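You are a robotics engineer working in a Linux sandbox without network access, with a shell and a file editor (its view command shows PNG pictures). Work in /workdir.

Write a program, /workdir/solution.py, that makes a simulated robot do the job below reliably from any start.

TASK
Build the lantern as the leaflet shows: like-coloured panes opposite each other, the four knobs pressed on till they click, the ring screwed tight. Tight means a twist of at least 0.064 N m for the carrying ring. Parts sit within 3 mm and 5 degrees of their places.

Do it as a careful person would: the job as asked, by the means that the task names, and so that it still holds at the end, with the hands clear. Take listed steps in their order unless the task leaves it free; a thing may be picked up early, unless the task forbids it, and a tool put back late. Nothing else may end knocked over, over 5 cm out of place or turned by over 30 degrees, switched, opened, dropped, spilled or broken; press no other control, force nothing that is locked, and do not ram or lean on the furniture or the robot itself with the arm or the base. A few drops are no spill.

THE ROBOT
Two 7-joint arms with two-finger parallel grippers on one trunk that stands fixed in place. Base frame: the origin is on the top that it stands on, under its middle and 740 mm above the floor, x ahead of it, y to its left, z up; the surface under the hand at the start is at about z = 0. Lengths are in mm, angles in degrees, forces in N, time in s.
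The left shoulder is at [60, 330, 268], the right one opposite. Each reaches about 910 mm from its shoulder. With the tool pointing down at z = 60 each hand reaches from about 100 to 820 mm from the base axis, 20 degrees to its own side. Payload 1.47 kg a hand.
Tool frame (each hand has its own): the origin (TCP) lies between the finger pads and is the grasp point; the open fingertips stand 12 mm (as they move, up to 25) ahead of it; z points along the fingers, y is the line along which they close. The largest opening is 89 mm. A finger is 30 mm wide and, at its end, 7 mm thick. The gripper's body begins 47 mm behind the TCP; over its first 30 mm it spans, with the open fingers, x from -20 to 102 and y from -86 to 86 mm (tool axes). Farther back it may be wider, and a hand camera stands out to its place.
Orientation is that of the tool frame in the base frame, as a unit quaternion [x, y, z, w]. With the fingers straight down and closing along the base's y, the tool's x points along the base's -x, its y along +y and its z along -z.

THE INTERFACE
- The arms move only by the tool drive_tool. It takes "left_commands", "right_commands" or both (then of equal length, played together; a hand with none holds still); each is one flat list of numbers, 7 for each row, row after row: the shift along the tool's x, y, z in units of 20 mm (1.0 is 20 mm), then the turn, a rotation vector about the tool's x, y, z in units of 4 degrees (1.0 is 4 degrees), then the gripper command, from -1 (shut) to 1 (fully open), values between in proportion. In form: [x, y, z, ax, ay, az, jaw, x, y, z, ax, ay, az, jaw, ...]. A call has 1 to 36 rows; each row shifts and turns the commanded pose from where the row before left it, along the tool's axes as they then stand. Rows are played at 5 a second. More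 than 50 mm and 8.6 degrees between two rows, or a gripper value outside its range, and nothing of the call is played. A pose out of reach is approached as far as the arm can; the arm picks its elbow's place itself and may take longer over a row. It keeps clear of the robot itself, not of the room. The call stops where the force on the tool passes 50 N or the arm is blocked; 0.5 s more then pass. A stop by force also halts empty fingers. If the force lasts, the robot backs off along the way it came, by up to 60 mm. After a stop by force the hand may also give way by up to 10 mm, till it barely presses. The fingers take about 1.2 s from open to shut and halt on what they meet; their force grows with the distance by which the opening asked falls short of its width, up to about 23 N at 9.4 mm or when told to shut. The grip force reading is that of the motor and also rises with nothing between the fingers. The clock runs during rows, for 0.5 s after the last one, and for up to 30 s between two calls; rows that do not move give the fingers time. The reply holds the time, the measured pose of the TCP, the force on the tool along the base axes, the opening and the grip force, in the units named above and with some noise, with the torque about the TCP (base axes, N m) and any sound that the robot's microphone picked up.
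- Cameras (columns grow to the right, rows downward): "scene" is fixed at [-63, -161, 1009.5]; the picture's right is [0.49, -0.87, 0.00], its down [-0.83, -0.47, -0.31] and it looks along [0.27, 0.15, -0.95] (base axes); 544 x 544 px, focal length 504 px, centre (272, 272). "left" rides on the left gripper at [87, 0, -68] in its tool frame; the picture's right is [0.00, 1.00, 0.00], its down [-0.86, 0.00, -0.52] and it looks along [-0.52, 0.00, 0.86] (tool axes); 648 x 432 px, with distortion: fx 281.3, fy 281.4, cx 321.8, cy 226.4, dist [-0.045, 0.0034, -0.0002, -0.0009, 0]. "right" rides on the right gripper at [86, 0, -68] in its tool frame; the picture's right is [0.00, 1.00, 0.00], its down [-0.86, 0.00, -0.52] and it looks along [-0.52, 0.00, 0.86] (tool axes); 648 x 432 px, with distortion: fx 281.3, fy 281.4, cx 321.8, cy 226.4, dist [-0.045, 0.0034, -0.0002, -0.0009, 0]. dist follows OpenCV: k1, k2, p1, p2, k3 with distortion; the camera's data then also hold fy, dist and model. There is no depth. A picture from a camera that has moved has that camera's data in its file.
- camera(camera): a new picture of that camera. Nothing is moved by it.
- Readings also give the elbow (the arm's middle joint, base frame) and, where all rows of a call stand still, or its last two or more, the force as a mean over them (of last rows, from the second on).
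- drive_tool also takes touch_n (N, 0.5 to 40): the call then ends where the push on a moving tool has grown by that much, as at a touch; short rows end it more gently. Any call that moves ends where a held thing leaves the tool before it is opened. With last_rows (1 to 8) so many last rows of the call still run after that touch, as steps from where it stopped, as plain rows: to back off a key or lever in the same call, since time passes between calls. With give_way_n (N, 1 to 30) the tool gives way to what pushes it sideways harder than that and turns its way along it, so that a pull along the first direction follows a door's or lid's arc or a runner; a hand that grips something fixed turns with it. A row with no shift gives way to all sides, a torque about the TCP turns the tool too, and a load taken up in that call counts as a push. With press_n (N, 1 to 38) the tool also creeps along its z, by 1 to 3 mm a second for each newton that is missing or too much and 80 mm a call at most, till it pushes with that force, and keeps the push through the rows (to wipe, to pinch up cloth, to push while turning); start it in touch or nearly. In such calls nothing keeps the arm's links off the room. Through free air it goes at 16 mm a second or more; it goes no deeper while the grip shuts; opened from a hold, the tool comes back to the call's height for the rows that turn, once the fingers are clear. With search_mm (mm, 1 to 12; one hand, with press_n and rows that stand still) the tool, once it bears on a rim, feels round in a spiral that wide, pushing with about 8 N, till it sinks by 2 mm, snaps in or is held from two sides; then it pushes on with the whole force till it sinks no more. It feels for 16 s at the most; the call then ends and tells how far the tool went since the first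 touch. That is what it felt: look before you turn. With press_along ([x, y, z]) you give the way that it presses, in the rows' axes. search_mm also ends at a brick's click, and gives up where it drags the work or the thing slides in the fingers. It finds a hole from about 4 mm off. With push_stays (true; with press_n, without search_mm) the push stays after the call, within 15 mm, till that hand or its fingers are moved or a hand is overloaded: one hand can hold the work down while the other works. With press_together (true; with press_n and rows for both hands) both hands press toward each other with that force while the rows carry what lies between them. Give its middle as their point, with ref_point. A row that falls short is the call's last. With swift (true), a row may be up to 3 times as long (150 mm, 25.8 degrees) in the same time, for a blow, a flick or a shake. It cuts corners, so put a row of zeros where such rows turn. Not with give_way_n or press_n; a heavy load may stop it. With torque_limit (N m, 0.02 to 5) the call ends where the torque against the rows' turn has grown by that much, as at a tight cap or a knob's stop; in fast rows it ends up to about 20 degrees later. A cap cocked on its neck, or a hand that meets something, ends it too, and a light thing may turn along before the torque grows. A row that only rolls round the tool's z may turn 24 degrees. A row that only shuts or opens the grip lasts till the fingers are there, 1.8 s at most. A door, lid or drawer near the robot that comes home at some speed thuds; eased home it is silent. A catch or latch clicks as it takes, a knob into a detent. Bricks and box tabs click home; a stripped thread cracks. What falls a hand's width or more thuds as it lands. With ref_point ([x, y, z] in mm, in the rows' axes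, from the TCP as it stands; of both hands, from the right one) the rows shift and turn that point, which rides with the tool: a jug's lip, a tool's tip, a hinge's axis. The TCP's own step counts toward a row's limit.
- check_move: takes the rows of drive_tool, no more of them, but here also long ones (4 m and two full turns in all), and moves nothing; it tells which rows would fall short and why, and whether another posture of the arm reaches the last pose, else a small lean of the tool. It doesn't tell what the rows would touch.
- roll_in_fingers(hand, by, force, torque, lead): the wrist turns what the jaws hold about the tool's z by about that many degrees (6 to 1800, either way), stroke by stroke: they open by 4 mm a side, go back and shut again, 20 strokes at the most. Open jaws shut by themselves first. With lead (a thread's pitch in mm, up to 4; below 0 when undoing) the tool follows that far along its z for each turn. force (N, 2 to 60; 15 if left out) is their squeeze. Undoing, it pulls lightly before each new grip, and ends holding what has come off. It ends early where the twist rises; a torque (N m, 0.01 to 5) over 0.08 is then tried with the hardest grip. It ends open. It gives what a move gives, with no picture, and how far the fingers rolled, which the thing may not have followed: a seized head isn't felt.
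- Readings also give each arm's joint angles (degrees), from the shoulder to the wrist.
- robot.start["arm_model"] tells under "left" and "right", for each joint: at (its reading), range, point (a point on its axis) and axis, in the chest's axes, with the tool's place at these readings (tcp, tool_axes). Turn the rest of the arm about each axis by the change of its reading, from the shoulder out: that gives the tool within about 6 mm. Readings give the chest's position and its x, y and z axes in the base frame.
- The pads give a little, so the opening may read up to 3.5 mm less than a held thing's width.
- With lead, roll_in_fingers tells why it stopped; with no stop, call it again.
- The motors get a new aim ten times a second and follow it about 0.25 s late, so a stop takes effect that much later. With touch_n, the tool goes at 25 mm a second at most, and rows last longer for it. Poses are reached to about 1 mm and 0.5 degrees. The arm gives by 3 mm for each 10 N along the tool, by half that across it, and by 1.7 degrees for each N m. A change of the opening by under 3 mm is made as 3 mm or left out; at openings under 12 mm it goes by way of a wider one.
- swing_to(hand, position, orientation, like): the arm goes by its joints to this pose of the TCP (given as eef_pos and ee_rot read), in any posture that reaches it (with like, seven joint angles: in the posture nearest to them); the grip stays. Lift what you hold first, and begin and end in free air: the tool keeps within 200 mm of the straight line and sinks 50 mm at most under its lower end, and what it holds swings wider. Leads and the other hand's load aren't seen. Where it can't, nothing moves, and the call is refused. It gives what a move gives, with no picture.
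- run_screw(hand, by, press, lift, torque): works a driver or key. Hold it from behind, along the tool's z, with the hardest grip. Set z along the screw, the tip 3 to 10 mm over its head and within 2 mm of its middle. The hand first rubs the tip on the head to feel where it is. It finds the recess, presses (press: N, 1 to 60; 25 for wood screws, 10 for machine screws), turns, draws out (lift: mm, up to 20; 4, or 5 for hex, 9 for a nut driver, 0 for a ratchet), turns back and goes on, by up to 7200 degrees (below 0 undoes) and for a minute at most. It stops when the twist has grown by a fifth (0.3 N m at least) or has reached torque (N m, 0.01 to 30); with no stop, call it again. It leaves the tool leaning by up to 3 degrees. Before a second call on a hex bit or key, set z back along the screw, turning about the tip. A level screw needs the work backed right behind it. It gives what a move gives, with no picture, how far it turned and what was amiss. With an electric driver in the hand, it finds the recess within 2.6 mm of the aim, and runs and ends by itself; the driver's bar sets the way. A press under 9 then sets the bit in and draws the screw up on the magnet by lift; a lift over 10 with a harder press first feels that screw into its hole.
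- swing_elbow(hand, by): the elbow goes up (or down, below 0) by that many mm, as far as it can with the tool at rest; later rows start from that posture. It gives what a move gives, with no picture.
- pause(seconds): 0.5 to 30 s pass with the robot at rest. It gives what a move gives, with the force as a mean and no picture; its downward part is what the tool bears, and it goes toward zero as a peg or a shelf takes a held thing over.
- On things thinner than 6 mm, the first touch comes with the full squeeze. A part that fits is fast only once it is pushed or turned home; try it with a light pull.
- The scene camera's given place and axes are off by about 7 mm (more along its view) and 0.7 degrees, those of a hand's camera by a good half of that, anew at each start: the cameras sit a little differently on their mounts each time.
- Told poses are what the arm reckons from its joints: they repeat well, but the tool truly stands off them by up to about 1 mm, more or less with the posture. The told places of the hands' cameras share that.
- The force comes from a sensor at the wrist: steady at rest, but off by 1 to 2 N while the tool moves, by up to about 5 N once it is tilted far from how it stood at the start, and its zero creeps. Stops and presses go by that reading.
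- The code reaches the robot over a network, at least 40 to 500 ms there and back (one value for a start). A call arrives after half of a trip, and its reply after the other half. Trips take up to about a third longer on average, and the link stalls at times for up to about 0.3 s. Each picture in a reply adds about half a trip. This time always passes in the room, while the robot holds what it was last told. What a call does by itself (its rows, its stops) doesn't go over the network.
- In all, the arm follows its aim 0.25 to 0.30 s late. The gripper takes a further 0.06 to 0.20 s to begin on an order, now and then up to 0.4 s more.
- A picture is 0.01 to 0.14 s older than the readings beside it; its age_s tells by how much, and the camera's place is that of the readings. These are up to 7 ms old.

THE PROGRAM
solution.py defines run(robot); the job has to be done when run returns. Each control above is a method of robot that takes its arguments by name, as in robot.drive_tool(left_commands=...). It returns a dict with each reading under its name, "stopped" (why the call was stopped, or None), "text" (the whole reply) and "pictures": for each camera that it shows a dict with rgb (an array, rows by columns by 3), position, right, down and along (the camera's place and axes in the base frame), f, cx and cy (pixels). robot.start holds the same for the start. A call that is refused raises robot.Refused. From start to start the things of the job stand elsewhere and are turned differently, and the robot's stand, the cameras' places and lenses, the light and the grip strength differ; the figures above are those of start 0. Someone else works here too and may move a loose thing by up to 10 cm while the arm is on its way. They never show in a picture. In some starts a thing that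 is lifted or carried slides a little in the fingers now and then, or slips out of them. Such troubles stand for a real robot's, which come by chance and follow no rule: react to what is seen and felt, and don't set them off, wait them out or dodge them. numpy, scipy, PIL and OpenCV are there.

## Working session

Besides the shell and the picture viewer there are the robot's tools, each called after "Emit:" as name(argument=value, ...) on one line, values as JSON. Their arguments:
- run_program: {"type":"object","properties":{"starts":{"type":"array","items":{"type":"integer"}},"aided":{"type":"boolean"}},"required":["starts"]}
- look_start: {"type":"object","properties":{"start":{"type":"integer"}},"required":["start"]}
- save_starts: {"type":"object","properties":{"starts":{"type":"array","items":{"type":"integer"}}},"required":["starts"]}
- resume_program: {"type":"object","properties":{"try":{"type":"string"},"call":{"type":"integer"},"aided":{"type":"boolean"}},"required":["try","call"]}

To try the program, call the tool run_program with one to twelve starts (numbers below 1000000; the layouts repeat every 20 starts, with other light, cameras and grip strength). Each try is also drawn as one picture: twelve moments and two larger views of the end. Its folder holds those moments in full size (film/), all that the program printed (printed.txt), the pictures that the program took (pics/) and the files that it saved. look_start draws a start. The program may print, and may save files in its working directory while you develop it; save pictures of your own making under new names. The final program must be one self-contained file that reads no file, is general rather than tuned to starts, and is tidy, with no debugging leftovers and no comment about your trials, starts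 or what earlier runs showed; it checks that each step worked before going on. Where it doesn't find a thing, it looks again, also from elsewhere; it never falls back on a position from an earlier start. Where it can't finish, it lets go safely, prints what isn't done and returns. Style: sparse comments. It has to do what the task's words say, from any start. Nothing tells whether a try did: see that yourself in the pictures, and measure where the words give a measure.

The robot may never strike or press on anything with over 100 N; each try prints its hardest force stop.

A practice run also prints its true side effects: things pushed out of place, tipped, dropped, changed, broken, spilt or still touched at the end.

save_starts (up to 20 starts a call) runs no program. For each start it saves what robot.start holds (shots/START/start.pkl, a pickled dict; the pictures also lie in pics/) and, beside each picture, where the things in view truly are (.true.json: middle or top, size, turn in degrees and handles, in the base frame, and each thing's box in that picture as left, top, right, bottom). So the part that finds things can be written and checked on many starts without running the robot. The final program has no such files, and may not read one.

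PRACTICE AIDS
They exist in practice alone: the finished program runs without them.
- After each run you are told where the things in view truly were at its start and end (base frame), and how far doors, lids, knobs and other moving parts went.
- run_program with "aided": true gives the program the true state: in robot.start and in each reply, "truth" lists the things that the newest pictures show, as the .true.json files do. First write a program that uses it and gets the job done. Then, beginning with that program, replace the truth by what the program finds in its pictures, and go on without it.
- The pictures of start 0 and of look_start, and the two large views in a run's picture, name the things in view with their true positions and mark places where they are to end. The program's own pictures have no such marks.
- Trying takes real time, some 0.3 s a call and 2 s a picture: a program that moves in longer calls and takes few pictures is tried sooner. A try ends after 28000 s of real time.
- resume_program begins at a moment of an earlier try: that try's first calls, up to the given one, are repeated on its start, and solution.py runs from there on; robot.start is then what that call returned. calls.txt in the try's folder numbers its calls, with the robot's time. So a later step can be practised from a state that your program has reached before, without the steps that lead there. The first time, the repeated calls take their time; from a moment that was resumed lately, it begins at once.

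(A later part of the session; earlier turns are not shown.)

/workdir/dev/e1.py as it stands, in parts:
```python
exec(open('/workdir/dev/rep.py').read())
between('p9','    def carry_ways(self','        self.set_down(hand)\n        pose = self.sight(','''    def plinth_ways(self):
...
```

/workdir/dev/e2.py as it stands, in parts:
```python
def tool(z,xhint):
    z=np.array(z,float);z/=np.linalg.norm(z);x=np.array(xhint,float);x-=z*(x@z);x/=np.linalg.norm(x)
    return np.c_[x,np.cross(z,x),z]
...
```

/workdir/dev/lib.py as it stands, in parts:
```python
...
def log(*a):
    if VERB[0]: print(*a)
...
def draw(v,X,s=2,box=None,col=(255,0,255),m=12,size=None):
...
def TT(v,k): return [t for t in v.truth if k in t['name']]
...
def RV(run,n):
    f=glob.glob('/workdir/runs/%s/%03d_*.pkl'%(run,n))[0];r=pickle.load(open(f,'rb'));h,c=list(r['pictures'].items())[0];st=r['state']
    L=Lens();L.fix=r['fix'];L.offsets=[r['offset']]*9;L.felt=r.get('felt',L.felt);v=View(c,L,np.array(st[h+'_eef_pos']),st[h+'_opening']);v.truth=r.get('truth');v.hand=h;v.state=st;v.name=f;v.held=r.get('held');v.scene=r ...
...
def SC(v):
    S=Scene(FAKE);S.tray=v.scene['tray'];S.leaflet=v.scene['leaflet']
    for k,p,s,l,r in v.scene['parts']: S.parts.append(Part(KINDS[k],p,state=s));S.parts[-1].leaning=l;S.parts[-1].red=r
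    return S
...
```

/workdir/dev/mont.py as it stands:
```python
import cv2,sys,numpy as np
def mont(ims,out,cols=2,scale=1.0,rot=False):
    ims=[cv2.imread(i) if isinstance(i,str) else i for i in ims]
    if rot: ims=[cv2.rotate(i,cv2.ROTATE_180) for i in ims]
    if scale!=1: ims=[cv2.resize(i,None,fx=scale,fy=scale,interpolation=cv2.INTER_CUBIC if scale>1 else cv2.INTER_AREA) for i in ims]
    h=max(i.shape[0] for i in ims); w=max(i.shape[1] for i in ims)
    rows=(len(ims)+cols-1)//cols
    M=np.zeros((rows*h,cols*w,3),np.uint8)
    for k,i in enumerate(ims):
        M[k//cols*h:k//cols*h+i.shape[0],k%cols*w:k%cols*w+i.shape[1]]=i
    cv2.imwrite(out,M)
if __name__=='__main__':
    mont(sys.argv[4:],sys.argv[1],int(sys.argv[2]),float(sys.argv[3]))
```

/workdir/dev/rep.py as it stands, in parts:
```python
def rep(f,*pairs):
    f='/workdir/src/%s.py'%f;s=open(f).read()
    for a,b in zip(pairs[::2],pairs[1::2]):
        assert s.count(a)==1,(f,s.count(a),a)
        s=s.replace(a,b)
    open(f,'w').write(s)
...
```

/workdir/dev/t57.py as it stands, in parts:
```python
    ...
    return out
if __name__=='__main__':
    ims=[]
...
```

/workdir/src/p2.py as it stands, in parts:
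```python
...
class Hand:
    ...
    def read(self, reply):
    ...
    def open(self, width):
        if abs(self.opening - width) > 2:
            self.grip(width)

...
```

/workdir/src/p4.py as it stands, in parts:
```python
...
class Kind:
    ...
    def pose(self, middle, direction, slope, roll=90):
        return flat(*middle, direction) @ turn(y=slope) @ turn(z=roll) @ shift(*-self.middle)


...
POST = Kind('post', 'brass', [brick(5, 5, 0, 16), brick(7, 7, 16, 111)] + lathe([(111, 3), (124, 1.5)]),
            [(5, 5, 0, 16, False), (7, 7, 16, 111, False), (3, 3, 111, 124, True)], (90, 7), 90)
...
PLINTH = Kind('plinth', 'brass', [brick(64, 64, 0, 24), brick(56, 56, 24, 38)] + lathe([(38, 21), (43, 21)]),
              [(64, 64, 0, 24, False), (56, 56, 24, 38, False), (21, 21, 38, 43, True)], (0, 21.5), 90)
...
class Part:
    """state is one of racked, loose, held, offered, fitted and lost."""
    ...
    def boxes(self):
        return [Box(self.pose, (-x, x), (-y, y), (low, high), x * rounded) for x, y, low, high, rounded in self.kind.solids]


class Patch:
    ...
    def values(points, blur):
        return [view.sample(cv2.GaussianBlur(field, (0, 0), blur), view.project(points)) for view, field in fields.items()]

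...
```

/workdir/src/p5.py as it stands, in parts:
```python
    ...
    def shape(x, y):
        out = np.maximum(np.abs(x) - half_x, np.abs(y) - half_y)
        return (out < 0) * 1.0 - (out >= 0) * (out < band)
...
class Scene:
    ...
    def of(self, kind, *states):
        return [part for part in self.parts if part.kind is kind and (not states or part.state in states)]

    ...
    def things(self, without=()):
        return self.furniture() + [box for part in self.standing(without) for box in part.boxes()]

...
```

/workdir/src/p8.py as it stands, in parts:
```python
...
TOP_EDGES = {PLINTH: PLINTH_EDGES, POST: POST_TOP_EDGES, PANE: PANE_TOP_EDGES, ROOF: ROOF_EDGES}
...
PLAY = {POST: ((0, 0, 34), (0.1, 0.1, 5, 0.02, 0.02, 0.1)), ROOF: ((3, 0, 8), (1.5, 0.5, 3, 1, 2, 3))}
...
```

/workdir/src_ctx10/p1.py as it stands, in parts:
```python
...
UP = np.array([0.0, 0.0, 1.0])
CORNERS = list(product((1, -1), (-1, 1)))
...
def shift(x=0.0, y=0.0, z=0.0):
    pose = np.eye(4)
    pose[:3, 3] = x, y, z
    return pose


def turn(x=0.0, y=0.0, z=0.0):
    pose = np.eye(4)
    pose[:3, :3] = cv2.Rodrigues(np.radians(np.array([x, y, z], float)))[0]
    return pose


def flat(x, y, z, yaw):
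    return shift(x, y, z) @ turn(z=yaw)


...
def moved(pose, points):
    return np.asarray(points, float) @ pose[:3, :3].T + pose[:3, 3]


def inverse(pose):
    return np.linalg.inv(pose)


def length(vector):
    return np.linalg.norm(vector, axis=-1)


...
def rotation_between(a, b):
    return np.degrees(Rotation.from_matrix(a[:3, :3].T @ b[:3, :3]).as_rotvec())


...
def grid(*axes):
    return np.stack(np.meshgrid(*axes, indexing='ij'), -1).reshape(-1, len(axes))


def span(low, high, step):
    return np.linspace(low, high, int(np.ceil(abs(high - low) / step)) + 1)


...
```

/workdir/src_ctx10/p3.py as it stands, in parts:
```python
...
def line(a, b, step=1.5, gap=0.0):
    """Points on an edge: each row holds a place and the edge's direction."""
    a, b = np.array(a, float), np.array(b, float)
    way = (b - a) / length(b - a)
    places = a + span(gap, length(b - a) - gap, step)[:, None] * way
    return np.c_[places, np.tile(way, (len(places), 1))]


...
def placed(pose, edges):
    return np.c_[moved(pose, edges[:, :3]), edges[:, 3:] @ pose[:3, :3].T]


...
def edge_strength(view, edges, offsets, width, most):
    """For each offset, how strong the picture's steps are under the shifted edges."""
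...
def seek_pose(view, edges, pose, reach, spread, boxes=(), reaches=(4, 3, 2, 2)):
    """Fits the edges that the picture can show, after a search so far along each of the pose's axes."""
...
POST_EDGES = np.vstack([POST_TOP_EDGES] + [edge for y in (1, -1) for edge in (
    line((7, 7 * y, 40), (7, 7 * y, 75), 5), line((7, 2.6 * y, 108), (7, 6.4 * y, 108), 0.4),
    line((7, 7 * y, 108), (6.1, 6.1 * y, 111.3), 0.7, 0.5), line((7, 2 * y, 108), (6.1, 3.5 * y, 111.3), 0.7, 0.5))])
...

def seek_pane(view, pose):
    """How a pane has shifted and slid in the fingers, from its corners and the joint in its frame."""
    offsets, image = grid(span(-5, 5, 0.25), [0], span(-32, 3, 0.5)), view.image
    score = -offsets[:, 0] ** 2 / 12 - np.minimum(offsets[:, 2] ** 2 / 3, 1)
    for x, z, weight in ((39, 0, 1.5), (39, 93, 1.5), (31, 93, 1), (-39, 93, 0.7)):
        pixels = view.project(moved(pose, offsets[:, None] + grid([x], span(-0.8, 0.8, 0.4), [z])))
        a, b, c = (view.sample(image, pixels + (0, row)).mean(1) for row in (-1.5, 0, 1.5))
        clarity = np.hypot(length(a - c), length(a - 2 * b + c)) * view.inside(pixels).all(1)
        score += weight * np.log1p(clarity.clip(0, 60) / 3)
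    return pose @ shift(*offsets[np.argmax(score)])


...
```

```bash
cd /workdir; cat dev/t66.py; echo ------; cat dev/t49.py; echo ------; cat dev/lib.py; echo -----; cat dev/e_drop.py; ls runs | tr '\n' ' ' | tail -c 900
```

```text
import sys;sys.path.insert(0,'/workdir/dev')
from lib import *
ims=[]
for run,n in (('022_start117',44),('022_start117',45),('022_start100',34),('022_start102',41),('022_start104',38),('022_start106',42),('022_start111',37),('021_start88',52),('021_start89',71),('022_start113',43)):
    f=[x for x in sorted(glob.glob('runs/%s/*over_post.pkl'%run)) if int(os.path.basename(x)[:3])>=n][0]
    v=RV(run,int(os.path.basename(f)[:3]));P=v.tool@v.held
    ims.append(cut(v,moved(P,(7,0,0)),P[:3,1],P[:3,2],(-12,12),(-14,50),s=10,step=8))
    ims.append(None)
ims=[i for i in ims if i is not None]
v=RV('022_start117',44);full=cv2.resize(v.rgb[:,170:470,::-1],None,fx=1.48,fy=1.48)[:640]
cv2.imwrite('pics/m.png',np.vstack([np.hstack(ims[:5]),np.hstack(ims[5:])]));cv2.imwrite('pics/m2.png',cv2.resize(v.rgb[:,220:420,::-1],None,fx=2.5,fy=2.5,interpolation=cv2.INTER_CUBIC))
------
exec(open('/workdir/dev/lib.py').read())
for f in sorted(glob.glob('runs/01[5-9]_start*/*_over_post.pkl')+glob.glob('runs/02*_start*/*_over_post.pkl')):
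    run=f.split('/')[1];v=RV(run,int(os.path.basename(f)[:3]))
    if not v.truth or not TT(v,'plinth'): continue
    p=v.tool@v.held
    t=min(TT(v,'post'),key=lambda t:length(moved(p,POST.middle)-t['centre']));pl=TT(v,'plinth')[0]
    so=min(moved(flat(*pl['centre'],pl['yaw']),[(43*i,43*j,0) for i,j in CORNERS]),key=lambda s:length(s[:2]-t['centre'][:2]))
    L=open('runs/'+run+'/log.txt').read().split('pic '+os.path.basename(f)[:-4])[1].split('STEP')[0].split('\n')
    pr=[i for i,l in enumerate(L) if l.startswith('  probe')]
    if not pr: continue
    pos=lambda l:np.array(re.search(r'\[(.*?)\]',l).group(1).split(),float)
    R=v.tool[:2,:2]
    es=[((np.array(t['centre'])-v.tool[:3,3]+pos(L[i-(1 if 'row' in L[i-1] and k<len(pr)-1 else 2)]))[:2]-so[:2])@R for k,i in enumerate(pr)]
    inh=(moved(p,POST.middle)-t['centre'])[:2]@R
    dy=(t['yaw']-pl['yaw']+45)%90-45
    print(f[5:20],len(pr),'inhand',inh.round(1),'dyaw',dy,'tilt',t['tilt'],'first',es[0].round(1),'last',es[-1].round(1) if len(pr)>1 else '', 'min %.1f'%min(length(e) for e in es) if len(pr)>1 else '')
------
import pickle,glob,sys,time,re,os
sys.path.insert(0,'/workdir/dev')
from mont import mont
for _f in sorted(glob.glob('/workdir/src/p*.py')): exec(compile(open(_f).read(),_f,'exec'))
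VERB=[0]
def tlog(*a): pass
def log(*a):
    if VERB[0]: print(*a)
np.set_printoptions(suppress=True,linewidth=170,precision=2)
def LV(n,lenses):
    r=pickle.load(open(n if n.endswith('.pkl') else '/workdir/runs/'+n+'.pkl','rb'));h,c=list(r['pictures'].items())[0]
    st=r['state'];v=View(c,lenses.setdefault(h,Lens()),np.array(st[h+'_eef_pos']),st[h+'_opening']);v.truth=r.get('truth');v.hand=h;v.state=st;v.name=n;return v
def draw(v,X,s=2,box=None,col=(255,0,255),m=12,size=None):
    uv=v.project(np.asarray(X)[:,:3]);im=v.rgb[:,:,::-1]
    if box is None: box=(0,0,im.shape[1],im.shape[0])
    if box=='auto':
        lo=np.clip(uv.min(0)-m,0,[640,424]).astype(int);hi=np.maximum((uv.max(0)+m).astype(int),lo+8);box=(*lo,*hi)
    im=np.ascontiguousarray(im[box[1]:box[3],box[0]:box[2]])
    if size: s=size/max(im.shape[:2])
    im=cv2.resize(im,None,fx=s,fy=s,interpolation=cv2.INTER_CUBIC)
    for u in ((uv-box[:2]+.5)*s-.5).clip(-99,3000): cv2.circle(im,(int(u[0]*16),int(u[1]*16)),12,col,-1,cv2.LINE_AA,4)
    return im
def cut(v,o,a,b,ar,br,s=10,step=5,gamma=.8):
    i=np.arange(ar[0],ar[1],1/s);j=np.arange(br[1],br[0],-1/s)
    X=np.array(o,float)+i[None,:,None]*np.array(a,float)+j[:,None,None]*np.array(b,float)
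    uv=v.project(X).astype(np.float32)
    im=cv2.remap(v.rgb[:,:,::-1].copy(),uv[...,0],uv[...,1],cv2.INTER_CUBIC)
    im=(255*(im/255.)**gamma).astype(np.uint8);ov=im.copy()
    for x in range(-(-ar[0]//step)*step,ar[1],step):
        X=int((x-ar[0])*s);cv2.line(ov,(X,0),(X,im.shape[0]),(255,255,0),1);cv2.putText(im,str(x),(X+2,12),0,.38,(0,255,255),1)
    for y in range(-(-br[0]//step)*step,br[1],step):
        Y=int((br[1]-y)*s);cv2.line(ov,(0,Y),(im.shape[1],Y),(255,255,0),1);cv2.putText(im,str(y),(2,Y-2),0,.38,(0,255,255),1)
    return cv2.addWeighted(im,.75,ov,.25,0)
def TT(v,k): return [t for t in v.truth if k in t['name']]
def tpose(t): return flat(*t['centre'][:2],t['foot_top_z'][0],t['yaw'])
def ps(p): return '(%.1f %.1f %.1f | yaw %.1f tilt %.1f dir %.0f)'%(*p[:3,3],heading(p[:3,0]),tilt(p),heading(p[:3,2]))
def RV(run,n):
    f=glob.glob('/workdir/runs/%s/%03d_*.pkl'%(run,n))[0];r=pickle.load(open(f,'rb'));h,c=list(r['pictures'].items())[0];st=r['state']
    L=Lens();L.fix=r['fix'];L.offsets=[r['offset']]*9;L.felt=r.get('felt',L.felt);v=View(c,L,np.array(st[h+'_eef_pos']),st[h+'_opening']);v.truth=r.get('truth');v.hand=h;v.state=st;v.name=f;v.held=r.get('held');v.scene=r.get('scene');return v
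KINDS={k.name:k for k in (KNOB,RING,BURNER,POST,PANE,ROOF,PLINTH)}
def SC(v):
    S=Scene(FAKE);S.tray=v.scene['tray'];S.leaflet=v.scene['leaflet']
    for k,p,s,l,r in v.scene['parts']: S.parts.append(Part(KINDS[k],p,state=s));S.parts[-1].leaning=l;S.parts[-1].red=r
    return S
class _F:
    offering=False
    def __init__(s,n,y): s.name=n;s.base=np.array([60,y,268.])
FAKE=[_F('left',330),_F('right',-330)]
-----

def until(job, done):
    for _ in range(30):
        if done(): return
        step = job.next_step()
        log('STEP', step[0].__name__)
        try: step[0](*step[1:])
        except Failed as e:
            log('FAILED', e); job.shunned += [job.route] * bool(job.route)

def truth_of(view, name, near):
    T = [t for t in view.truth if name in t['name']]
    return min(T, key=lambda t: length(np.array(t['centre']) - near))

def run(robot):
    job = Job(robot)
    until(job, lambda: job.surveyed and job.plinth.state == 'fitted')
    rng = np.random.default_rng(int(abs(job.scene.tray[1, 3]) * 1000))
    seat = job.seats[1]
    job.fetch(seat); hand = job.loaded(); part = hand.part
    route = job.approach(easiest(seat_routes(job.scene, hand, POST, hand.held, job.plinth.pose @ seat.pose), 12))
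    place = seat.pose @ turn(z=heading((inverse(job.plinth.pose @ seat.pose) @ route.goal @ hand.held)[:3, 0]))
    view = hand.look('over_post'); job.sight_load(hand, view); job.sight_lantern(hand, view)
    goal = job.plinth.pose @ place @ inverse(hand.held)
    hand.way_out.insert(0, raised(goal, 48))
    for k, (r, a) in enumerate(((2.2, 0), (2.2, 90), (3, 200), (3.5, 300), (4.5, rng.uniform(0, 360)))):
        off = goal @ shift(r * np.cos(np.radians(a)), r * np.sin(np.radians(a)))
        hand.go(raised(off, 22), step=10, wait=1); rest = hand.force
        hand.go(raised(off, 10), step=2, touch_n=4)
        log('TRIAL', r, a, 'short %.1f' % (hand.pose[2, 3] - goal[2, 3]))
        if hand.stopped:
            hand.look('touch')
            hand.drive(hand.still(3), press_n=10, search_mm=(5, 8)[k % 2], press_along=(-UP @ hand.pose[:3, :3]).tolist())
            log('SEARCHED short %.1f' % (hand.pose[2, 3] - goal[2, 3]), (inverse(goal) @ hand.pose)[:2, 3], hand.force - rest)
            job.ease(hand, rest)
        short = hand.pose[2, 3] - goal[2, 3]
        hand.go(raised(hand.aim, 30 - short), step=5, wait=1)
        v = hand.look('after'); t = truth_of(v, 'post', hand.pose[:3, 3]); log('AFTER', t['tilt'], moved(v.tool @ hand.held, POST.middle) - t['centre'])
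        if t['tilt'] > 3: break
    hand.go(raised(goal, 48)); hand.way_out.pop(0)
    for k, kind in enumerate((POST, PANE, POST, PANE)):
        try:
            if k:
                part = job.scene.of(kind, 'racked')[rng.integers(len(job.scene.of(kind, 'racked')))]
                job.pick(part, job.routes_to(part, fitting_grasps(part)), seat); hand = job.loaded()
                hand.go(shift(*rng.uniform(-6, 6, 2), rng.uniform(-25, 0) if k < 2 + rng.integers(2) else rng.uniform(0, 120)) @ hand.aim)
            else:
                route = job.approach(easiest(seat_routes(job.scene, hand, POST, hand.held, part.home), 4))
                hand.go(shift(*rng.uniform(-6, 6, 2), rng.uniform(-20, 60)) @ hand.aim)
            part.lose(hand.pose @ hand.held); hand.part = None
            hand.grip(24); hand.go(raised(hand.aim, 30), wait=8)
            place = np.r_[part.middle[:2], 20]
            log('DROP', kind.name, part.middle)
            views = job.views_of(place, 3, 290)
            known = [p.middle for p in job.scene.of(kind, 'racked')] + getattr(job, 'fallen', [])
            T = [t for v in views for t in v.truth if kind.name in t['name'] and min(length(t['centre'] - m) for m in known) > 8]
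            log('FELL', kind.name, views[0].name, T[:1])
            if T:
                job.fallen = getattr(job, 'fallen', []) + [np.array(T[0]['centre'])]
                job.views_of(np.array(T[0]['centre']), 2, 190)
        except Failed as e:
            log('FAILED', e)
    job.finish()
start27 007_start28 007_start29 008_start30 008_start31 008_start32 008_start34 008_start35 008_start36 008_start38 008_start39 009_start12 010_start12 011_start12 012_start0 013_start41 013_start46 014_start42 014_start45 014_start47 014_start49 014_start51 014_start54 015_start47 016_start47 017_start42 018_start60 018_start61 018_start62 018_start63 018_start64 018_start65 018_start66 018_start67 018_start68 018_start69 018_start70 018_start71 019_start1 019_start10 019_start16 019_start23 019_start3 019_start36 019_start51 019_start70 020_start1 020_start16 020_start3 020_start51 020_start70 021_start81 021_start83 021_start85 021_start87 021_start88 021_start89 021_start90 021_start96 022_start100 022_start102 022_start104 022_start106 022_start111 022_start112 022_start113 022_start117 023_start117 023_start14 023_start15 023_start18 023_start19 023_start20 023_start21 023_start25 
```

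```bash
cd /workdir; python3 dev/t49.py 2>&1 | awk 'NR>0' | tail -60; grep -h "load post" runs/022*/log.txt | cut -c1-110 | head -8; cat dev/dbg.py
```

```text
021_start88/045 1 inhand [ 0.5 -0.2] dyaw -1.0 tilt 0 first [-0.   0.3] last  
021_start88/048 1 inhand [-0.6  0.1] dyaw -1.0 tilt 0 first [ 2.  -0.2] last  
021_start88/051 17 inhand [-1.6 -0.3] dyaw 0.0 tilt 0 first [3.4 0.9] last [ 5.4 -3.6] min 0.6
021_start88/052 17 inhand [-4.1 -1.5] dyaw 0.0 tilt 7 first [4.6 1.6] last [ 5.9 -4.7] min 0.2
021_start88/053 9 inhand [-4.  -0.3] dyaw 0.0 tilt 6 first [ 2.1 -0.1] last [-2.6 -0.7] min 0.7
021_start89/068 1 inhand [-1.7  0.7] dyaw 0.0 tilt 0 first [ 1.7 -0. ] last  
021_start89/071 5 inhand [-2.1  0.1] dyaw 0.0 tilt 0 first [2.9 0.9] last [2.1 1.7] min 1.1
021_start89/074 3 inhand [-0.8  0.5] dyaw 0.0 tilt 0 first [ 1.7 -1.4] last [-1.2 -0.5] min 1.3
021_start89/077 2 inhand [-1.1  0.2] dyaw 0.0 tilt 0 first [ 0.5 -2.1] last [ 2.  -1.7] min 2.1
021_start90/046 1 inhand [-1.  -0.3] dyaw 0.0 tilt 0 first [1.6 0.2] last  
021_start90/049 1 inhand [-1.5  0.2] dyaw 0.0 tilt 0 first [1.6 1. ] last  
021_start90/052 6 inhand [-1.2  0. ] dyaw 0.0 tilt 0 first [2.5 0.8] last [ 2.6 -0.6] min 0.5
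021_start90/057 3 inhand [-1.8  0.1] dyaw 0.0 tilt 0 first [2.  0.8] last [-1.4 -0.5] min 1.5
021_start96/031 1 inhand [-1.6  0.4] dyaw 0.0 tilt 0 first [0.7 0.8] last  
021_start96/034 1 inhand [-1.9 -0. ] dyaw 0.0 tilt 0 first [ 1.4 -0. ] last  
021_start96/037 1 inhand [-1.1 -0.4] dyaw 0.0 tilt 0 first [-1.  -0.2] last  
021_start96/040 3 inhand [-1.2 -0.8] dyaw 0.0 tilt 0 first [ 0.3 -1.4] last [-0.7  0.5] min 0.9
022_start100/03 1 inhand [-0.   0.5] dyaw 0.0 tilt 0 first [-0.4 -0.4] last  
022_start100/03 1 inhand [0.8 0.7] dyaw 0.0 tilt 0 first [-1.6  0. ] last  
022_start100/04 1 inhand [0.1 0.5] dyaw 0.0 tilt 0 first [-0.8  0.3] last  
022_start100/04 1 inhand [-0.6 -0.5] dyaw 0.0 tilt 0 first [-1.  -0.1] last  
022_start102/03 1 inhand [ 0.8 -0.5] dyaw -1.0 tilt 0 first [-0.8  1.1] last  
022_start102/04 1 inhand [ 1. -0.] dyaw -1.0 tilt 0 first [0.5 0.8] last  
022_start102/04 1 inhand [-0.6  0.5] dyaw -1.0 tilt 0 first [ 1.5 -0.4] last  
022_start102/04 1 inhand [-0.5 -0.2] dyaw 0.0 tilt 0 first [ 0.6 -0.5] last  
022_start104/03 1 inhand [-0.5 -0.5] dyaw 0.0 tilt 0 first [ 0.  -0.7] last  
022_start104/03 1 inhand [0.4 0.5] dyaw 1.0 tilt 0 first [-0.8 -0.2] last  
022_start104/04 1 inhand [-0.4 -0.2] dyaw 0.0 tilt 0 first [ 0.1 -0.2] last  
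022_start104/04 1 inhand [ 1. -1.] dyaw 0.0 tilt 1 first [-1.9  1.3] last  
022_start106/03 1 inhand [-0.5 -0.8] dyaw 0.0 tilt 0 first [0.7 0.5] last  
022_start106/04 1 inhand [-0.8  0.1] dyaw 0.0 tilt 0 first [-0.8  1.2] last  
022_start106/04 1 inhand [ 0.2 -0.3] dyaw 0.0 tilt 1 first [-0.2  0.8] last  
022_start106/04 1 inhand [-0.7  0.9] dyaw 1.0 tilt 0 first [-0.6  0.4] last  
022_start111/03 1 inhand [0.6 0.2] dyaw 0.0 tilt 0 first [-0.2 -0.8] last  
022_start111/03 1 inhand [ 0.5 -0.9] dyaw 1.0 tilt 0 first [ 0.1 -0.7] last  
022_start111/03 1 inhand [-0.   0.1] dyaw 0.0 tilt 0 first [-0.2 -0.5] last  
022_start111/04 1 inhand [-0.8  0.1] dyaw 0.0 tilt 0 first [-0.8  0.4] last  
022_start112/03 1 inhand [-0.9  0.3] dyaw -1.0 tilt 0 first [-0.4 -0.7] last  
022_start112/04 1 inhand [-0.3  0.5] dyaw 0.0 tilt 0 first [ 0.2 -0.5] last  
022_start112/04 1 inhand [-0.1  0. ] dyaw 0.0 tilt 1 first [ 0.3 -0.1] last  
022_start112/04 1 inhand [-0.6 -0.7] dyaw 0.0 tilt 1 first [0.4 0.7] last  
022_start113/03 1 inhand [ 0.5 -0.7] dyaw 0.0 tilt 0 first [-0.1  0.9] last  
022_start113/03 1 inhand [ 0.3 -0.3] dyaw 0.0 tilt 0 first [-0.6 -0.6] last  
022_start113/04 3 inhand [0.2 0.1] dyaw 0.0 tilt 0 first [-1.6  0.4] last [-1.7 -0.6] min 1.3
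022_start113/04 1 inhand [ 0.6 -0.3] dyaw 0.0 tilt 1 first [-1.5 -0.5] last  
022_start117/03 1 inhand [-1.  -0.2] dyaw 0.0 tilt 0 first [2.3 0.2] last  
022_start117/04 1 inhand [-1.7  0.1] dyaw 0.0 tilt 0 first [ 2.7 -0.4] last  
022_start117/04 17 inhand [-1.5  0.2] dyaw 0.0 tilt 0 first [3.  0.2] last [ 5.  -3.8] min 0.8
022_start117/04 1 inhand [-4.2 -0.1] dyaw 0.0 tilt 11 first [ 6.9 -0.1] last  
022_start117/06 1 inhand [-1.9  0.5] dyaw 1.0 tilt 0 first [ 2.7 -1. ] last  
022_start117/06 1 inhand [-1.7  0.4] dyaw 0.0 tilt 1 first [ 2.9 -0.9] last  
022_start117/06 1 inhand [-2.3 -0.1] dyaw 0.0 tilt 1 first [4.7 0.2] last  
022_start117/06 1 inhand [-1.4 -0.4] dyaw 0.0 tilt 1 first [ 3.  -0.5] last  
022_start117/06 1 inhand [-2.2  0.5] dyaw 0.0 tilt 1 first [ 2.7 -1.8] last  
022_start117/06 1 inhand [-1.8  0.9] dyaw 0.0 tilt 2 first [ 3.  -1.2] last  
022_start117/06 1 inhand [-1.  0.] dyaw 0.0 tilt 1 first [2.3 1.1] last  
022_start117/06 1 inhand [-1.8 -0.3] dyaw 0.0 tilt 0 first [2.7 1.2] last  
022_start117/06 1 inhand [-2.2 -0.2] dyaw 0.0 tilt 1 first [ 3.8 -0.4] last  
022_start117/07 1 inhand [-1.8  0.4] dyaw 0.0 tilt 1 first [ 2.8 -0.9] last  
022_start117/07 4 inhand [-1.9  0.1] dyaw 0.0 tilt 1 first [ 2.4 -0.7] last [-15.2 396.4] min 2.5
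  load post [-0.  -0.1 -0.6] [-0. -0.  0.] q 0.76
  load post [-0.  -0.1  1.1] [-0. -0.  0.] q 0.61
  load post [-0.  -0.   2.3] [-0. -0. -0.] q 0.64
  load post [-0.   0.1 -0.1] [ 0. -0. -0.] q 0.75
  load post [-0.   0.2  0.2] [ 0. -0. -0.] q 0.68
  load post [-0.   0.   0.3] [ 0. -0. -0.] q 0.80
  load post [-0. -0.  0.] [-0. -0.  0.] q 0.70
  load post [-0.  -0.   0.2] [-0. -0.  0.] q 0.71
import pickle, time
np.set_printoptions(suppress=True,linewidth=170,precision=1)
LOG=open('log.txt','w');NPIC=[0];SCENE=[None]
def log(*a): print(*a,file=LOG,flush=True)
def ps(p): return '(%.1f %.1f %.1f | yaw %.1f tilt %.1f dir %.0f)'%(*p[:3,3],heading(p[:3,0]),tilt(p),heading(p[:3,2]))
def note(h,o):
    r=h.reply;ex=[l.split('; the commanded pose')[0].replace('the force on the tool changed by as much as was asked','touch') for l in r['text'].split('\n') if not l.startswith(('left_','right_','chest','time','left joints','right joints'))]
    log('  %5.1f'%r['time'],h.name[0],h.pose[:3,3],'e',h.pose[:3,3]-h.aim[:3,3],'F',h.force,'Tz',h.torque[2],'op',h.opening,{k:v for k,v in o.items() if k!='press_along'} or '',*ex)
def keep(h,r,v,tag):
    NPIC[0]+=1;n='%03d_%s'%(NPIC[0],tag);r=dict(r);r['state']={k:x for k,x in h.reply.items() if k not in('pictures','text','truth')}
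    r['fix']=h.lens.fix.copy();r['felt']=h.lens.felt.copy();r['held']=h.held;S=SCENE[0];r['scene']=dict(tray=S.tray,leaflet=S.leaflet,parts=[(p.kind.name,p.pose,p.state,p.leaning,p.red) for p in S.parts]);r['offset']=np.median(h.lens.offsets,0);v.truth=r.get('truth');v.name=n
    pickle.dump(r,open(n+'.pkl','wb'));log('  pic',n)
def tlog(vs,p):
    vs=vs if isinstance(vs,list) else [vs];k={'ring':'carrying'}.get(p.kind.name,p.kind.name)
    T=[t for v in vs for t in (getattr(v,'truth',None) or []) if k in t['name']];s='  %s %s%s at %s tilt %.0f dir %.0f'%(p.state,p.kind.name,' LEAN'*bool(p.leaning),p.middle,tilt(p.pose),heading(p.pose[:3,2]))
    if T:
        t=min(T,key=lambda t:length(p.middle-t['centre']));s+=' TRUE d %s tilt %s yaw %s'%(p.middle-t['centre'],t.get('tilt'),t['yaw'])
    log(s)
```

View /workdir/pics/m2.png

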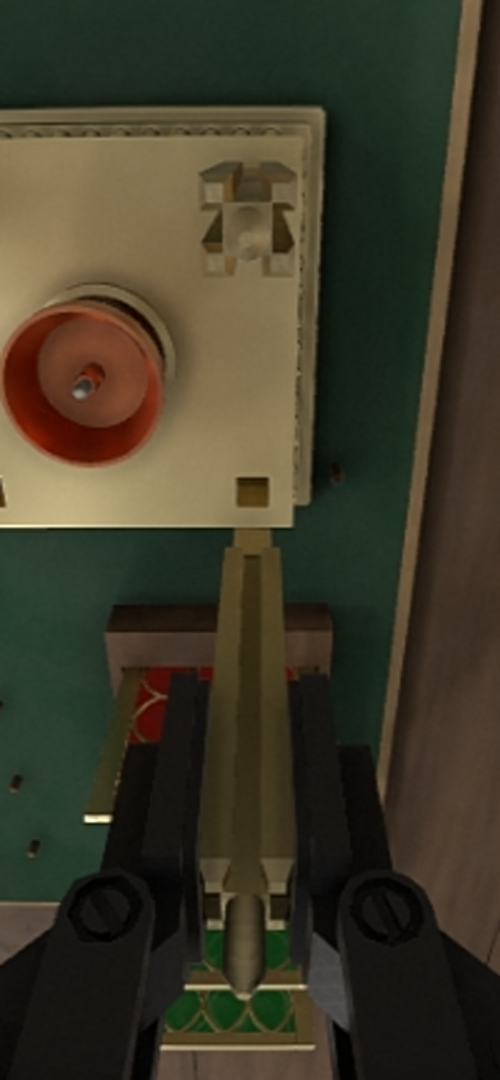

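```bash
cd /workdir; for r in 022_start113 022_start104; do grep -A9 "pic .*over_post" runs/$r/log.txt | grep -v "pic\|held post\|load post" | cut -c1-150 | head -16; done; python3 - <<'E'
exec(open('/workdir/dev/lib.py').read())
v=RV('022_start117',45);print(TT(v,'post')[:4][0]);print([t for t in TT(v,'post') if t['tilt']])
E
```

```text
  lantern [-0.3  0.4 -0.4] 0.0 matched 0.89 1
  235.1 l [334.1  22.9 181.7] e [ 0.7 -0.5  0.6] F [ 0.1 -0.1 -1.7] Tz 0.01 op 14.0 
  237.0 l [333.5  23.3 153.2] e [ 0.1 -0.1  0.1] F [-0.1 -0.2 -1.8] Tz 0.0 op 14.0 {'touch_n': 7}
  238.8 l [333.7  23.2 143.3] e [ 0.3 -0.2  0.2] F [ 0.  -0.2 -1.8] Tz 0.0 op 14.0 {'touch_n': 7}
  240.7 l [333.5  23.  133.2] e [ 0.1 -0.4  8.1] F [ 0.3 -0.4 -0.3] Tz 0.01 op 14.0 {'touch_n': 7} stopped in row 6 (left hand): touch
  probe 0.0 0.0 short by 0.1 [ 0.2 -0.3  1.4]
  241.9 l [333.5  23.  133.1] e [ 0.   0.  -0.1] F [ 0.1 -0.3 -0.4] Tz 0.01 op 32.3 
--
  lantern [ 0.1 -0.1 -0.7] -0.0 matched 0.84 1
  262.9 l [334.5 108.8 182.1] e [ 0.1 -0.8  0.8] F [ 0.2  0.1 -1.6] Tz 0.01 op 14.0 
  264.8 l [334.5 108.8 153.4] e [ 0.1 -0.8  0.1] F [ 0.  -0.1 -1.9] Tz 0.01 op 14.0 {'touch_n': 7}
  266.5 l [334.3 109.  143.6] e [-0.1 -0.6  0.3] F [ 0.  -0.2 -1.7] Tz 0.01 op 14.0 {'touch_n': 7}
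  268.4 l [334.4 108.9 133.6] e [-0.  -0.7  8.3] F [ 0.1 -0.2 -0.3] Tz 0.01 op 14.0 {'touch_n': 7} stopped in row 6 (left hand): touch
  probe 0.0 0.0 short by 0.3 [-0.1 -0.3  1.3]
  269.7 l [334.4 108.9 133.5] e [ 0.   0.  -0.1] F [ 0.  -0.2 -0.7] Tz 0.01 op 32.3 
--
  lantern [-0.3 -0.3 -0.7] 0.1 matched 0.82 1
  263.2 r [336.4 111.  183.2] e [-0.7  0.4  0.7] F [ 0.1  0.2 -0.8] Tz 0.02 op 14.1 
  265.2 r [336.6 111.5 154.5] e [-0.5  0.9 -0. ] F [ 0.   0.1 -1.5] Tz 0.02 op 14.1 {'touch_n': 7}
  266.9 r [336.4 111.  144.4] e [-0.7  0.4 -0.1] F [ 0.1  0.2 -0.8] Tz 0.02 op 14.1 {'touch_n': 7}
  269.0 r [337.  111.6 134.1] e [-0.1  1.   7.6] F [0.  0.4 0.2] Tz 0.02 op 14.1 {'touch_n': 7} stopped in row 6 (right hand): touch
  probe 0.0 0.0 short by -0.4 [-0.1  0.2  1. ]
  270.4 r [335.8 111.5 133.9] e [-1.2 -0.1 -0.2] F [0.5 0.4 0.3] Tz 0.02 op 32.4 
--
  lantern [ 0.4  2.1 -0.3] 0.1 matched 0.75 1
  302.0 l [333.7 198.8 201.2] e [0.  0.  0.5] F [-0.1  0.5 -1.3] Tz 0.01 op 14.1 
  303.9 l [333.8 198.4 173.4] e [ 0.1 -0.4  0.7] F [ 0.   0.1 -1.5] Tz 0.01 op 14.1 {'touch_n': 7}
  305.7 l [334.  198.1 163.1] e [ 0.3 -0.7  0.4] F [-0.2 -0.1 -1.4] Tz 0.02 op 14.1 {'touch_n': 7}
  307.6 l [334.3 197.9 153. ] e [ 0.6 -0.9  8.3] F [-0.3  0.   0.3] Tz 0.02 op 14.1 {'touch_n': 7} stopped in row 6 (left hand): touch
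  probe 0.0 0.0 short by 0.3 [-0.2 -0.5  1.6]
  308.9 l [334.3 197.9 153. ] e [0. 0. 0.] F [ 0.   0.3 -0.1] Tz 0.02 op 32.4 
--
{'name': 'grooved post', 'centre': [352.0, 325.0, 78.0], 'size': [14.0, 14.0, 124.0], 'yaw': -89.0, 'tilt': 0, 'foot_top_z': [16.0, 140.0]}
[{'name': 'grooved post', 'centre': [343.0, -71.0, 145.0], 'size': [14.0, 14.0, 124.0], 'yaw': 180.0, 'tilt': 11, 'foot_top_z': [83.0, 208.0]}]
```

```bash
cd /workdir; cat > dev/t67.py <<'E'
import sys;sys.path.insert(0,'/workdir/dev')
from lib import *
POST_FOOT_EDGES = np.vstack([line((4.6, -3.5, 0.4), (4.6, 3.5, 0.4), 0.5)] + [edge for y in (1, -1) for edge in (
    line((7, 7 * y, 17), (7, 7 * y, 45), 1.2), line((7, 2 * y, 17), (7, 2 * y, 45), 2.4), line((7, 2.6 * y, 16), (7, 6.4 * y, 16), 0.35),
    line((5, 5 * y, 2), (5, 5 * y, 11), 1))])
def profile(view,pose):
    swings = span(-12, 12, 0.1)
    grip = shift(z=93)
    out=[]
    for name,E in (('end',POST_FOOT_EDGES[:15]),('cross',POST_FOOT_EDGES[15:][np.abs(POST_FOOT_EDGES[15:,4])>.9]),('side',POST_FOOT_EDGES[(np.abs(POST_FOOT_EDGES[:,1])==7)]),('groove',POST_FOOT_EDGES[(np.abs(POST_FOOT_EDGES[:,1])==2)&(POST_FOOT_EDGES[:,5]>.9)]),('foot',POST_FOOT_EDGES[(np.abs(POST_FOOT_EDGES[:,1])==5)&(POST_FOOT_EDGES[:,5]>.9)])):
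        offs=grid(span(-10,16,.25),[0],[0])
        out.append(edge_strength(view,placed(pose,E),offs@pose[:3,:3].T,1,40)/len(E))
    return offs[:,0],out
if __name__=='__main__':
    ims=[]
    for run,n in (('022_start117',44),('022_start117',45),('022_start100',34),('022_start102',41),('022_start104',38),('022_start106',42),('022_start111',37),('021_start88',52),('021_start89',71),('022_start113',43)):
        f=[x for x in sorted(glob.glob('runs/%s/*over_post.pkl'%run)) if int(os.path.basename(x)[:3])>=n][0]
        v=RV(run,int(os.path.basename(f)[:3]));P=v.tool@v.held
        P=seek_pose(v,POST_EDGES,P,*PLAY[POST])[0]
        x,out=profile(v,P)
        im=np.full((220,340,3),255,np.uint8)
        for k in range(-10,17,2): cv2.line(im,(int((k+10)*13),0),(int((k+10)*13),220),(200,200,200) if k else (0,0,0),1)
        for o,c in zip(out,((0,0,255),(0,160,0),(255,0,0),(200,0,200),(0,160,200))):
            cv2.polylines(im,[np.c_[(x+10)*13,215-o*5].astype(np.int32)],False,c,1,cv2.LINE_AA)
        cv2.putText(im,f[5:22],(3,12),0,.45,(0,0,0),1)
        c=draw(v,placed(P,POST_FOOT_EDGES)[::3],box='auto',m=18,size=220);c=cv2.copyMakeBorder(c,0,220-c.shape[0],0,max(0,170-c.shape[1]),0)[:,:170]
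        ims.append(np.hstack([im,c]))
    cv2.imwrite('pics/m.png',np.vstack([np.hstack(ims[i:i+2]) for i in range(0,10,2)]))
E
python3 dev/t67.py
```

```text
(no output)
```

View /workdir/pics/m.png

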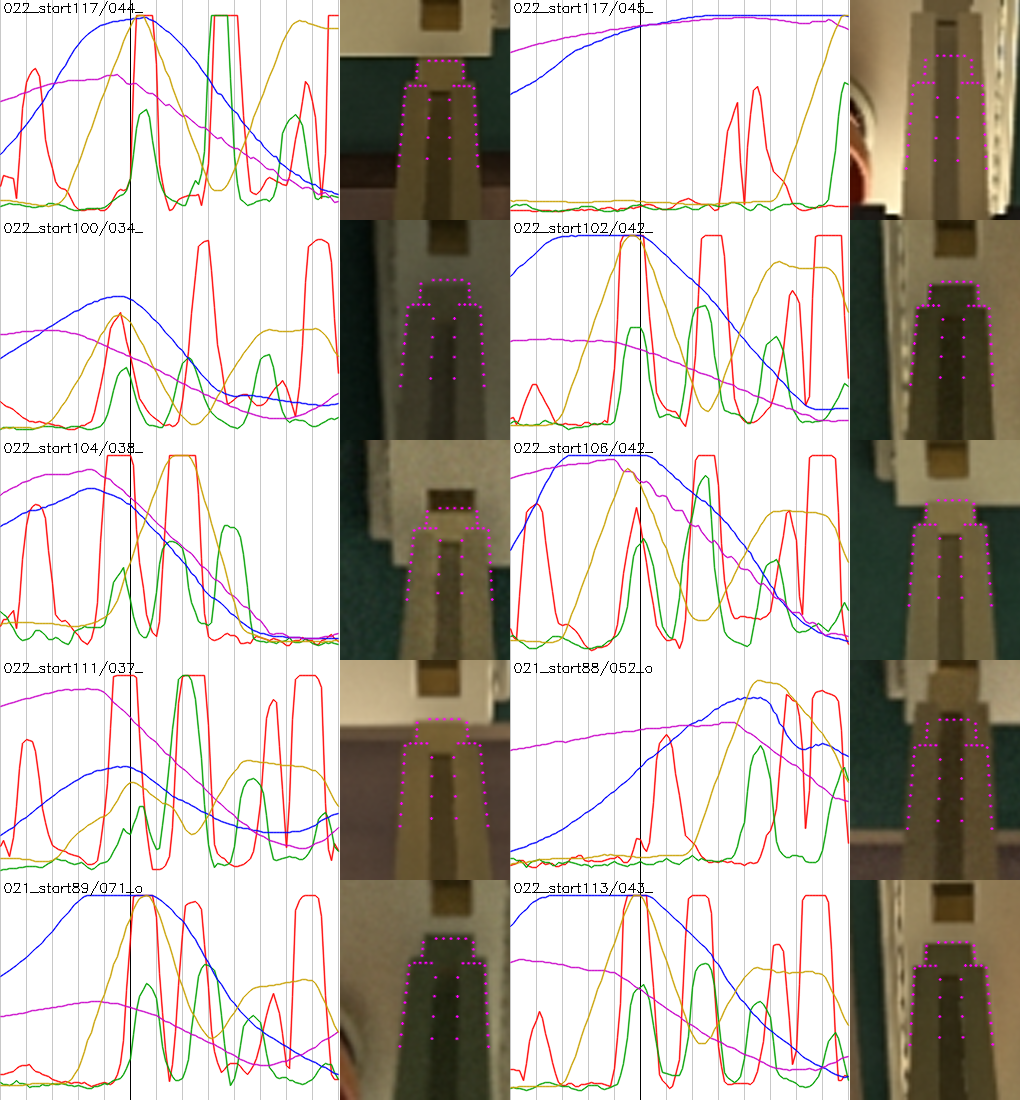

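```bash
cd /workdir; cat dev/rep.py; python3 - <<'E'
exec(open('/workdir/dev/rep.py').read())
rep('p3','''def seek_pane(view, pose):''','''POST_MARKS = [line((4.6, -3.5, 0.4), (4.6, 3.5, 0.4), 0.5)] + [
    np.vstack([line((x, y0 * side, z0), (x, y1 * side, z1), step) for side in (1, -1)])
    for x, y0, y1, z0, z1, step in ((7, 2.6, 6.4, 16, 16, 0.4), (5, 5, 5, 2, 11, 1), (7, 7, 7, 17, 26, 1))]


def seek_post(view, pose):
    """How a post has slid and swung in the fingers, from its head, its shoulder and its foot; and the share matched."""
    pose, matched = seek_pose(view, POST_EDGES, pose, (0, 0, 34), (0.1, 0.1, 5, 0.02, 0.02, 0.1))
    poses = [pose @ shift(z=100) @ turn(y=swing) @ shift(z=-100) for swing in span(-14, 14, 0.1)]
    offsets = np.array([moved(swung, UP * 8) - moved(pose, UP * 8) for swung in poses])
    score = sum(np.log(edge_strength(view, placed(pose, marks), offsets, 1, 60) / len(marks) + 2) for marks in POST_MARKS)
    return poses[np.argmax(score - 0.6 * np.log1p((length(offsets) / 2) ** 2) ** 0.5)], matched


def seek_pane(view, pose):''')
E
cat > dev/t68.py <<'E'
exec(open('/workdir/dev/lib.py').read())
rows={};ims=[]
for f in sorted(glob.glob('runs/01[89]_start*/*_over_post.pkl')+glob.glob('runs/02*_start*/*_over_post.pkl')):
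    run=f.split('/')[1];v=RV(run,int(os.path.basename(f)[:3]))
    if not v.truth or not TT(v,'plinth') or v.scene is None: continue
    S=SC(v);pl=S.of(PLINTH)[0]
    p0=seek_pose(v,POST_EDGES,v.tool@v.held,*PLAY[POST])[0]
    p1,m=seek_post(v,v.tool@v.held)
    built=[pl]+S.of(POST,'fitted');E=np.vstack([placed(inverse(pl.pose)@b.pose,TOP_EDGES[b.kind]) for b in built])
    fr,mm=seek_pose(v,E,pl.pose,(5,5,0),[2.5,2.5,.9,.1,.1,1],S.things()+Part(POST,p1).boxes())
    t=min(TT(v,'post'),key=lambda t:length(moved(p0,POST.middle)-t['centre']));tp=TT(v,'plinth')[0]
    near=lambda P:min(moved(P,[(43*i,43*j,0) for i,j in CORNERS]),key=lambda s:length(s[:2]-t['centre'][:2]))[:2]
    R=v.tool[:2,:2];true=np.array(t['centre'][:2])-near(flat(*tp['centre'],tp['yaw']))
    e0,e1=[(p[:2,3]-near(fr)-true)@R for p in (p0,p1)]
    d=(p1-p0)[:2,3]@R
    if t['tilt'] or abs(d[0])>2: print(f[5:22],'tilt',t['tilt'],'swing %.1f'%rotation_between(p0,p1)[1],'m %.2f'%m,e0,e1)
    if not t['tilt']: rows.setdefault(run+v.hand[0],[]).append([*e0,*e1,fr[2,3]-12,moved(p0,POST.middle)[2]-t['centre'][2]])
for k,r in rows.items(): print(k,len(r),np.mean(r,0))
A=np.vstack(list(rows.values()));print(len(A),A.mean(0),A.std(0))
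E
python3 dev/t68.py
```

```text
def rep(f,*pairs):
    f='/workdir/src/%s.py'%f;s=open(f).read()
    for a,b in zip(pairs[::2],pairs[1::2]):
        assert s.count(a)==1,(f,s.count(a),a)
        s=s.replace(a,b)
    open(f,'w').write(s)
def between(f,a,b,new):
    f='/workdir/src/%s.py'%f;s=open(f).read();i=s.index(a);j=s.index(b,i) if b else len(s)
    open(f,'w').write(s[:i]+new+s[j:])
018_start69/034_o tilt 1 swing 0.0 m 0.67 [-1.88  0.5 ] [-1.88  0.5 ]
018_start69/035_o tilt 1 swing 0.2 m 0.83 [-1.09 -1.34] [-1.44 -1.34]
018_start69/038_o tilt 0 swing -1.8 m 0.67 [-0.96 -0.39] [ 2.18 -0.39]
018_start69/041_o tilt 1 swing 0.0 m 0.51 [-0.05 -0.78] [-0.05 -0.78]
021_start81/037_o tilt 0 swing -1.9 m 0.61 [-1.53 -0.58] [ 1.78 -0.58]
021_start81/040_o tilt 1 swing -0.5 m 0.84 [-1.13  0.42] [-0.25  0.42]
021_start85/051_o tilt 1 swing 0.0 m 0.84 [-0.82 -0.59] [-0.82 -0.59]
021_start87/040_o tilt 1 swing -0.5 m 0.77 [-1.08  0.41] [-0.21  0.41]
021_start88/052_o tilt 7 swing -6.2 m 0.58 [-4.28  0.02] [6.52 0.02]
021_start88/053_o tilt 6 swing -9.0 m 0.61 [-2.22  0.56] [13.43  0.56]
022_start104/038_ tilt 0 swing -2.0 m 0.81 [ 1.4  -0.04] [ 4.89 -0.04]
022_start104/044_ tilt 1 swing 0.3 m 0.70 [ 2.26 -0.77] [ 1.74 -0.77]
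022_start106/045_ tilt 1 swing 0.1 m 0.64 [ 0.78 -0.53] [ 0.61 -0.53]
022_start112/045_ tilt 1 swing 0.0 m 0.73 [-0.96 -0.34] [-0.96 -0.34]
022_start112/048_ tilt 1 swing 0.1 m 0.59 [-0.86 -0.58] [-1.03 -0.58]
022_start113/043_ tilt 1 swing 0.0 m 0.48 [ 0.6  -0.13] [ 0.6  -0.13]
022_start117/045_ tilt 11 swing -11.7 m 0.33 [-5.07  0.47] [15.2   0.34]
022_start117/062_ tilt 1 swing -1.2 m 0.76 [-1.38  1.05] [0.72 1.05]
022_start117/063_ tilt 1 swing -0.8 m 0.67 [-2.75  0.59] [-1.35  0.6 ]
022_start117/064_ tilt 1 swing -0.3 m 0.67 [-2.07  0.33] [-1.55  0.33]
022_start117/065_ tilt 1 swing -0.3 m 0.75 [-2.38  1.64] [-1.85  1.64]
022_start117/066_ tilt 2 swing 0.7 m 0.87 [-1.7  0.4] [-2.92  0.4 ]
022_start117/067_ tilt 1 swing 0.1 m 0.75 [-1.52 -0.27] [-1.69 -0.27]
022_start117/069_ tilt 1 swing -1.6 m 0.65 [-2.82  0.14] [-0.03  0.14]
022_start117/070_ tilt 1 swing -8.5 m 0.66 [-1.34  1.4 ] [13.44  1.43]
022_start117/071_ tilt 1 swing -0.1 m 0.71 [-1.7 -0.2] [-1.52 -0.19]
018_start65l 4 [-0.85  0.7  -0.15  0.7  -0.35 -0.85]
018_start67l 4 [-1.3  -0.3  -1.04 -0.3  -0.01 -0.62]
018_start68r 4 [-0.87 -0.63 -0.13 -0.63 -0.23 -0.95]
018_start69l 2 [-0.73  0.04  1.02  0.04 -0.19 -1.24]
021_start81l 3 [-1.28  0.05  0.29  0.05  0.15  0.9 ]
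021_start83r 1 [-1.7  -0.52 -0.65 -0.52 -0.25 -0.53]
021_start83l 3 [-0.38 -0.47 -0.32 -0.47 -0.32 -0.65]
021_start85r 3 [-0.61 -0.27 -0.26 -0.27 -0.18 -0.71]
021_start87l 3 [-1.01  0.07 -0.61  0.07 -0.47 -1.5 ]
021_start88l 4 [-1.56 -0.16 -1.13 -0.16 -0.19 -0.94]
021_start89r 3 [-1.65 -0.25 -0.67 -0.25 -0.07 -0.88]
021_start89l 1 [-0.06  1.71 -0.06  1.71  0.64 -1.05]
021_start90l 4 [-1.26 -0.34 -0.82 -0.34  0.42 -0.82]
021_start96r 1 [-1.04 -0.58 -0.35 -0.58 -0.67 -0.97]
021_start96l 3 [-1.1   0.18 -0.4   0.18  0.28 -0.11]
022_start100r 1 [ 0.65  0.54 -0.05  0.54  0.39  0.34]
022_start100l 3 [ 0.59 -0.26  0.06 -0.26 -0.6  -0.47]
022_start102r 2 [ 0.62 -0.93  0.62 -0.93 -0.27 -0.04]
022_start102l 2 [-1.03 -0.17 -1.12 -0.17  0.08 -0.22]
022_start104r 1 [ 0.75  0.26 -0.12  0.27 -0.69 -0.14]
022_start104l 2 [ 0.95 -0.22  2.61 -0.21 -0.34 -0.48]
022_start106r 1 [-0.85 -0.49 -0.85 -0.49 -0.48 -0.05]
022_start106l 2 [ 0.37 -0.37  0.28 -0.37 -0.29 -0.33]
022_start111l 4 [ 0.21  0.49  0.17  0.49 -0.13  0.03]
022_start112r 1 [ 0.16  0.87 -0.19  0.87 -1.08 -0.7 ]
022_start112l 1 [-0.45  0.4  -0.45  0.4   0.37  0.25]
022_start113l 3 [ 0.06 -0.02 -0.06 -0.02 -0.45  0.17]
022_start117l 5 [-1.88 -0.06 -0.8  -0.06 -0.31 -0.34]
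023_start117l 1 [-1.67 -0.09 -0.45 -0.09 -0.34 -0.03]
023_start14l 1 [-0.45  0.35 -0.45  0.35  0.06  0.14]
023_start15l 1 [-0.44 -0.38 -0.44 -0.38  0.02  0.52]
023_start18l 1 [-0.67  0.07 -0.67  0.07 -0.43  0.14]
023_start19r 1 [-0.72  0.31 -0.9   0.31 -0.34 -0.56]
023_start20l 1 [ 0.34 -0.51  0.16 -0.51  0.05  0.04]
023_start21l 1 [ 0.31 -0.34 -0.04 -0.34 -0.79  0.04]
023_start25r 1 [-0.62  0.5  -0.97  0.49 -0.19 -0.18]
79 [-0.69 -0.07 -0.28 -0.07 -0.18 -0.45] [0.89 0.57 0.9  0.57 0.36 0.79]
```

```bash
cd /workdir; cat > dev/t69.py <<'E'
import sys;sys.path.insert(0,'/workdir/dev')
from lib import *
ims=[]
for run,n in (('018_start69',38),('021_start81',37),('022_start104',38),('022_start117',70),('021_start88',53),('022_start117',45),('022_start117',69),('022_start117',66)):
    v=RV(run,n);P=v.tool@v.held
    p1=seek_post(v,P)[0]
    P=seek_pose(v,POST_EDGES,P,(0, 0, 34), (0.1, 0.1, 5, 0.02, 0.02, 0.1))[0]
    sw=span(-14,14,.1);offsets=np.array([moved(P@shift(z=100)@turn(y=s)@shift(z=-100),UP*8)-moved(P,UP*8) for s in sw])
    im=np.full((220,340,3),255,np.uint8)
    for k in range(-14,15,2): cv2.line(im,(int((14-k)*12),0),(int((14-k)*12),220),(200,200,200) if k else (0,0,0),1)
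    tot=0
    for E,c in zip(POST_MARKS,((0,0,255),(0,160,0),(0,160,200),(255,0,0),(200,0,200))):
        o=edge_strength(v,placed(P,E),offsets,1,60)/len(E);tot=tot+np.log(o+2)
        cv2.polylines(im,[np.c_[(14-sw)*12,215-o*3].astype(np.int32)],False,c,1,cv2.LINE_AA)
    cv2.polylines(im,[np.c_[(14-sw)*12,15-(tot-tot.max())*20].astype(np.int32)],False,(0,0,0),1,cv2.LINE_AA)
    cv2.putText(im,run+' %d'%n,(3,12),0,.45,(0,0,0),1)
    c=draw(v,placed(p1,np.vstack(POST_MARKS))[::4],box='auto',m=22,size=220);c=cv2.copyMakeBorder(c,0,220-c.shape[0],0,max(0,190-c.shape[1]),0)[:,:190]
    ims.append(np.hstack([im,c]))
cv2.imwrite('pics/m.png',np.vstack([np.hstack(ims[i:i+2]) for i in range(0,8,2)]))
E
python3 dev/t69.py
```

```text
(no output)
```

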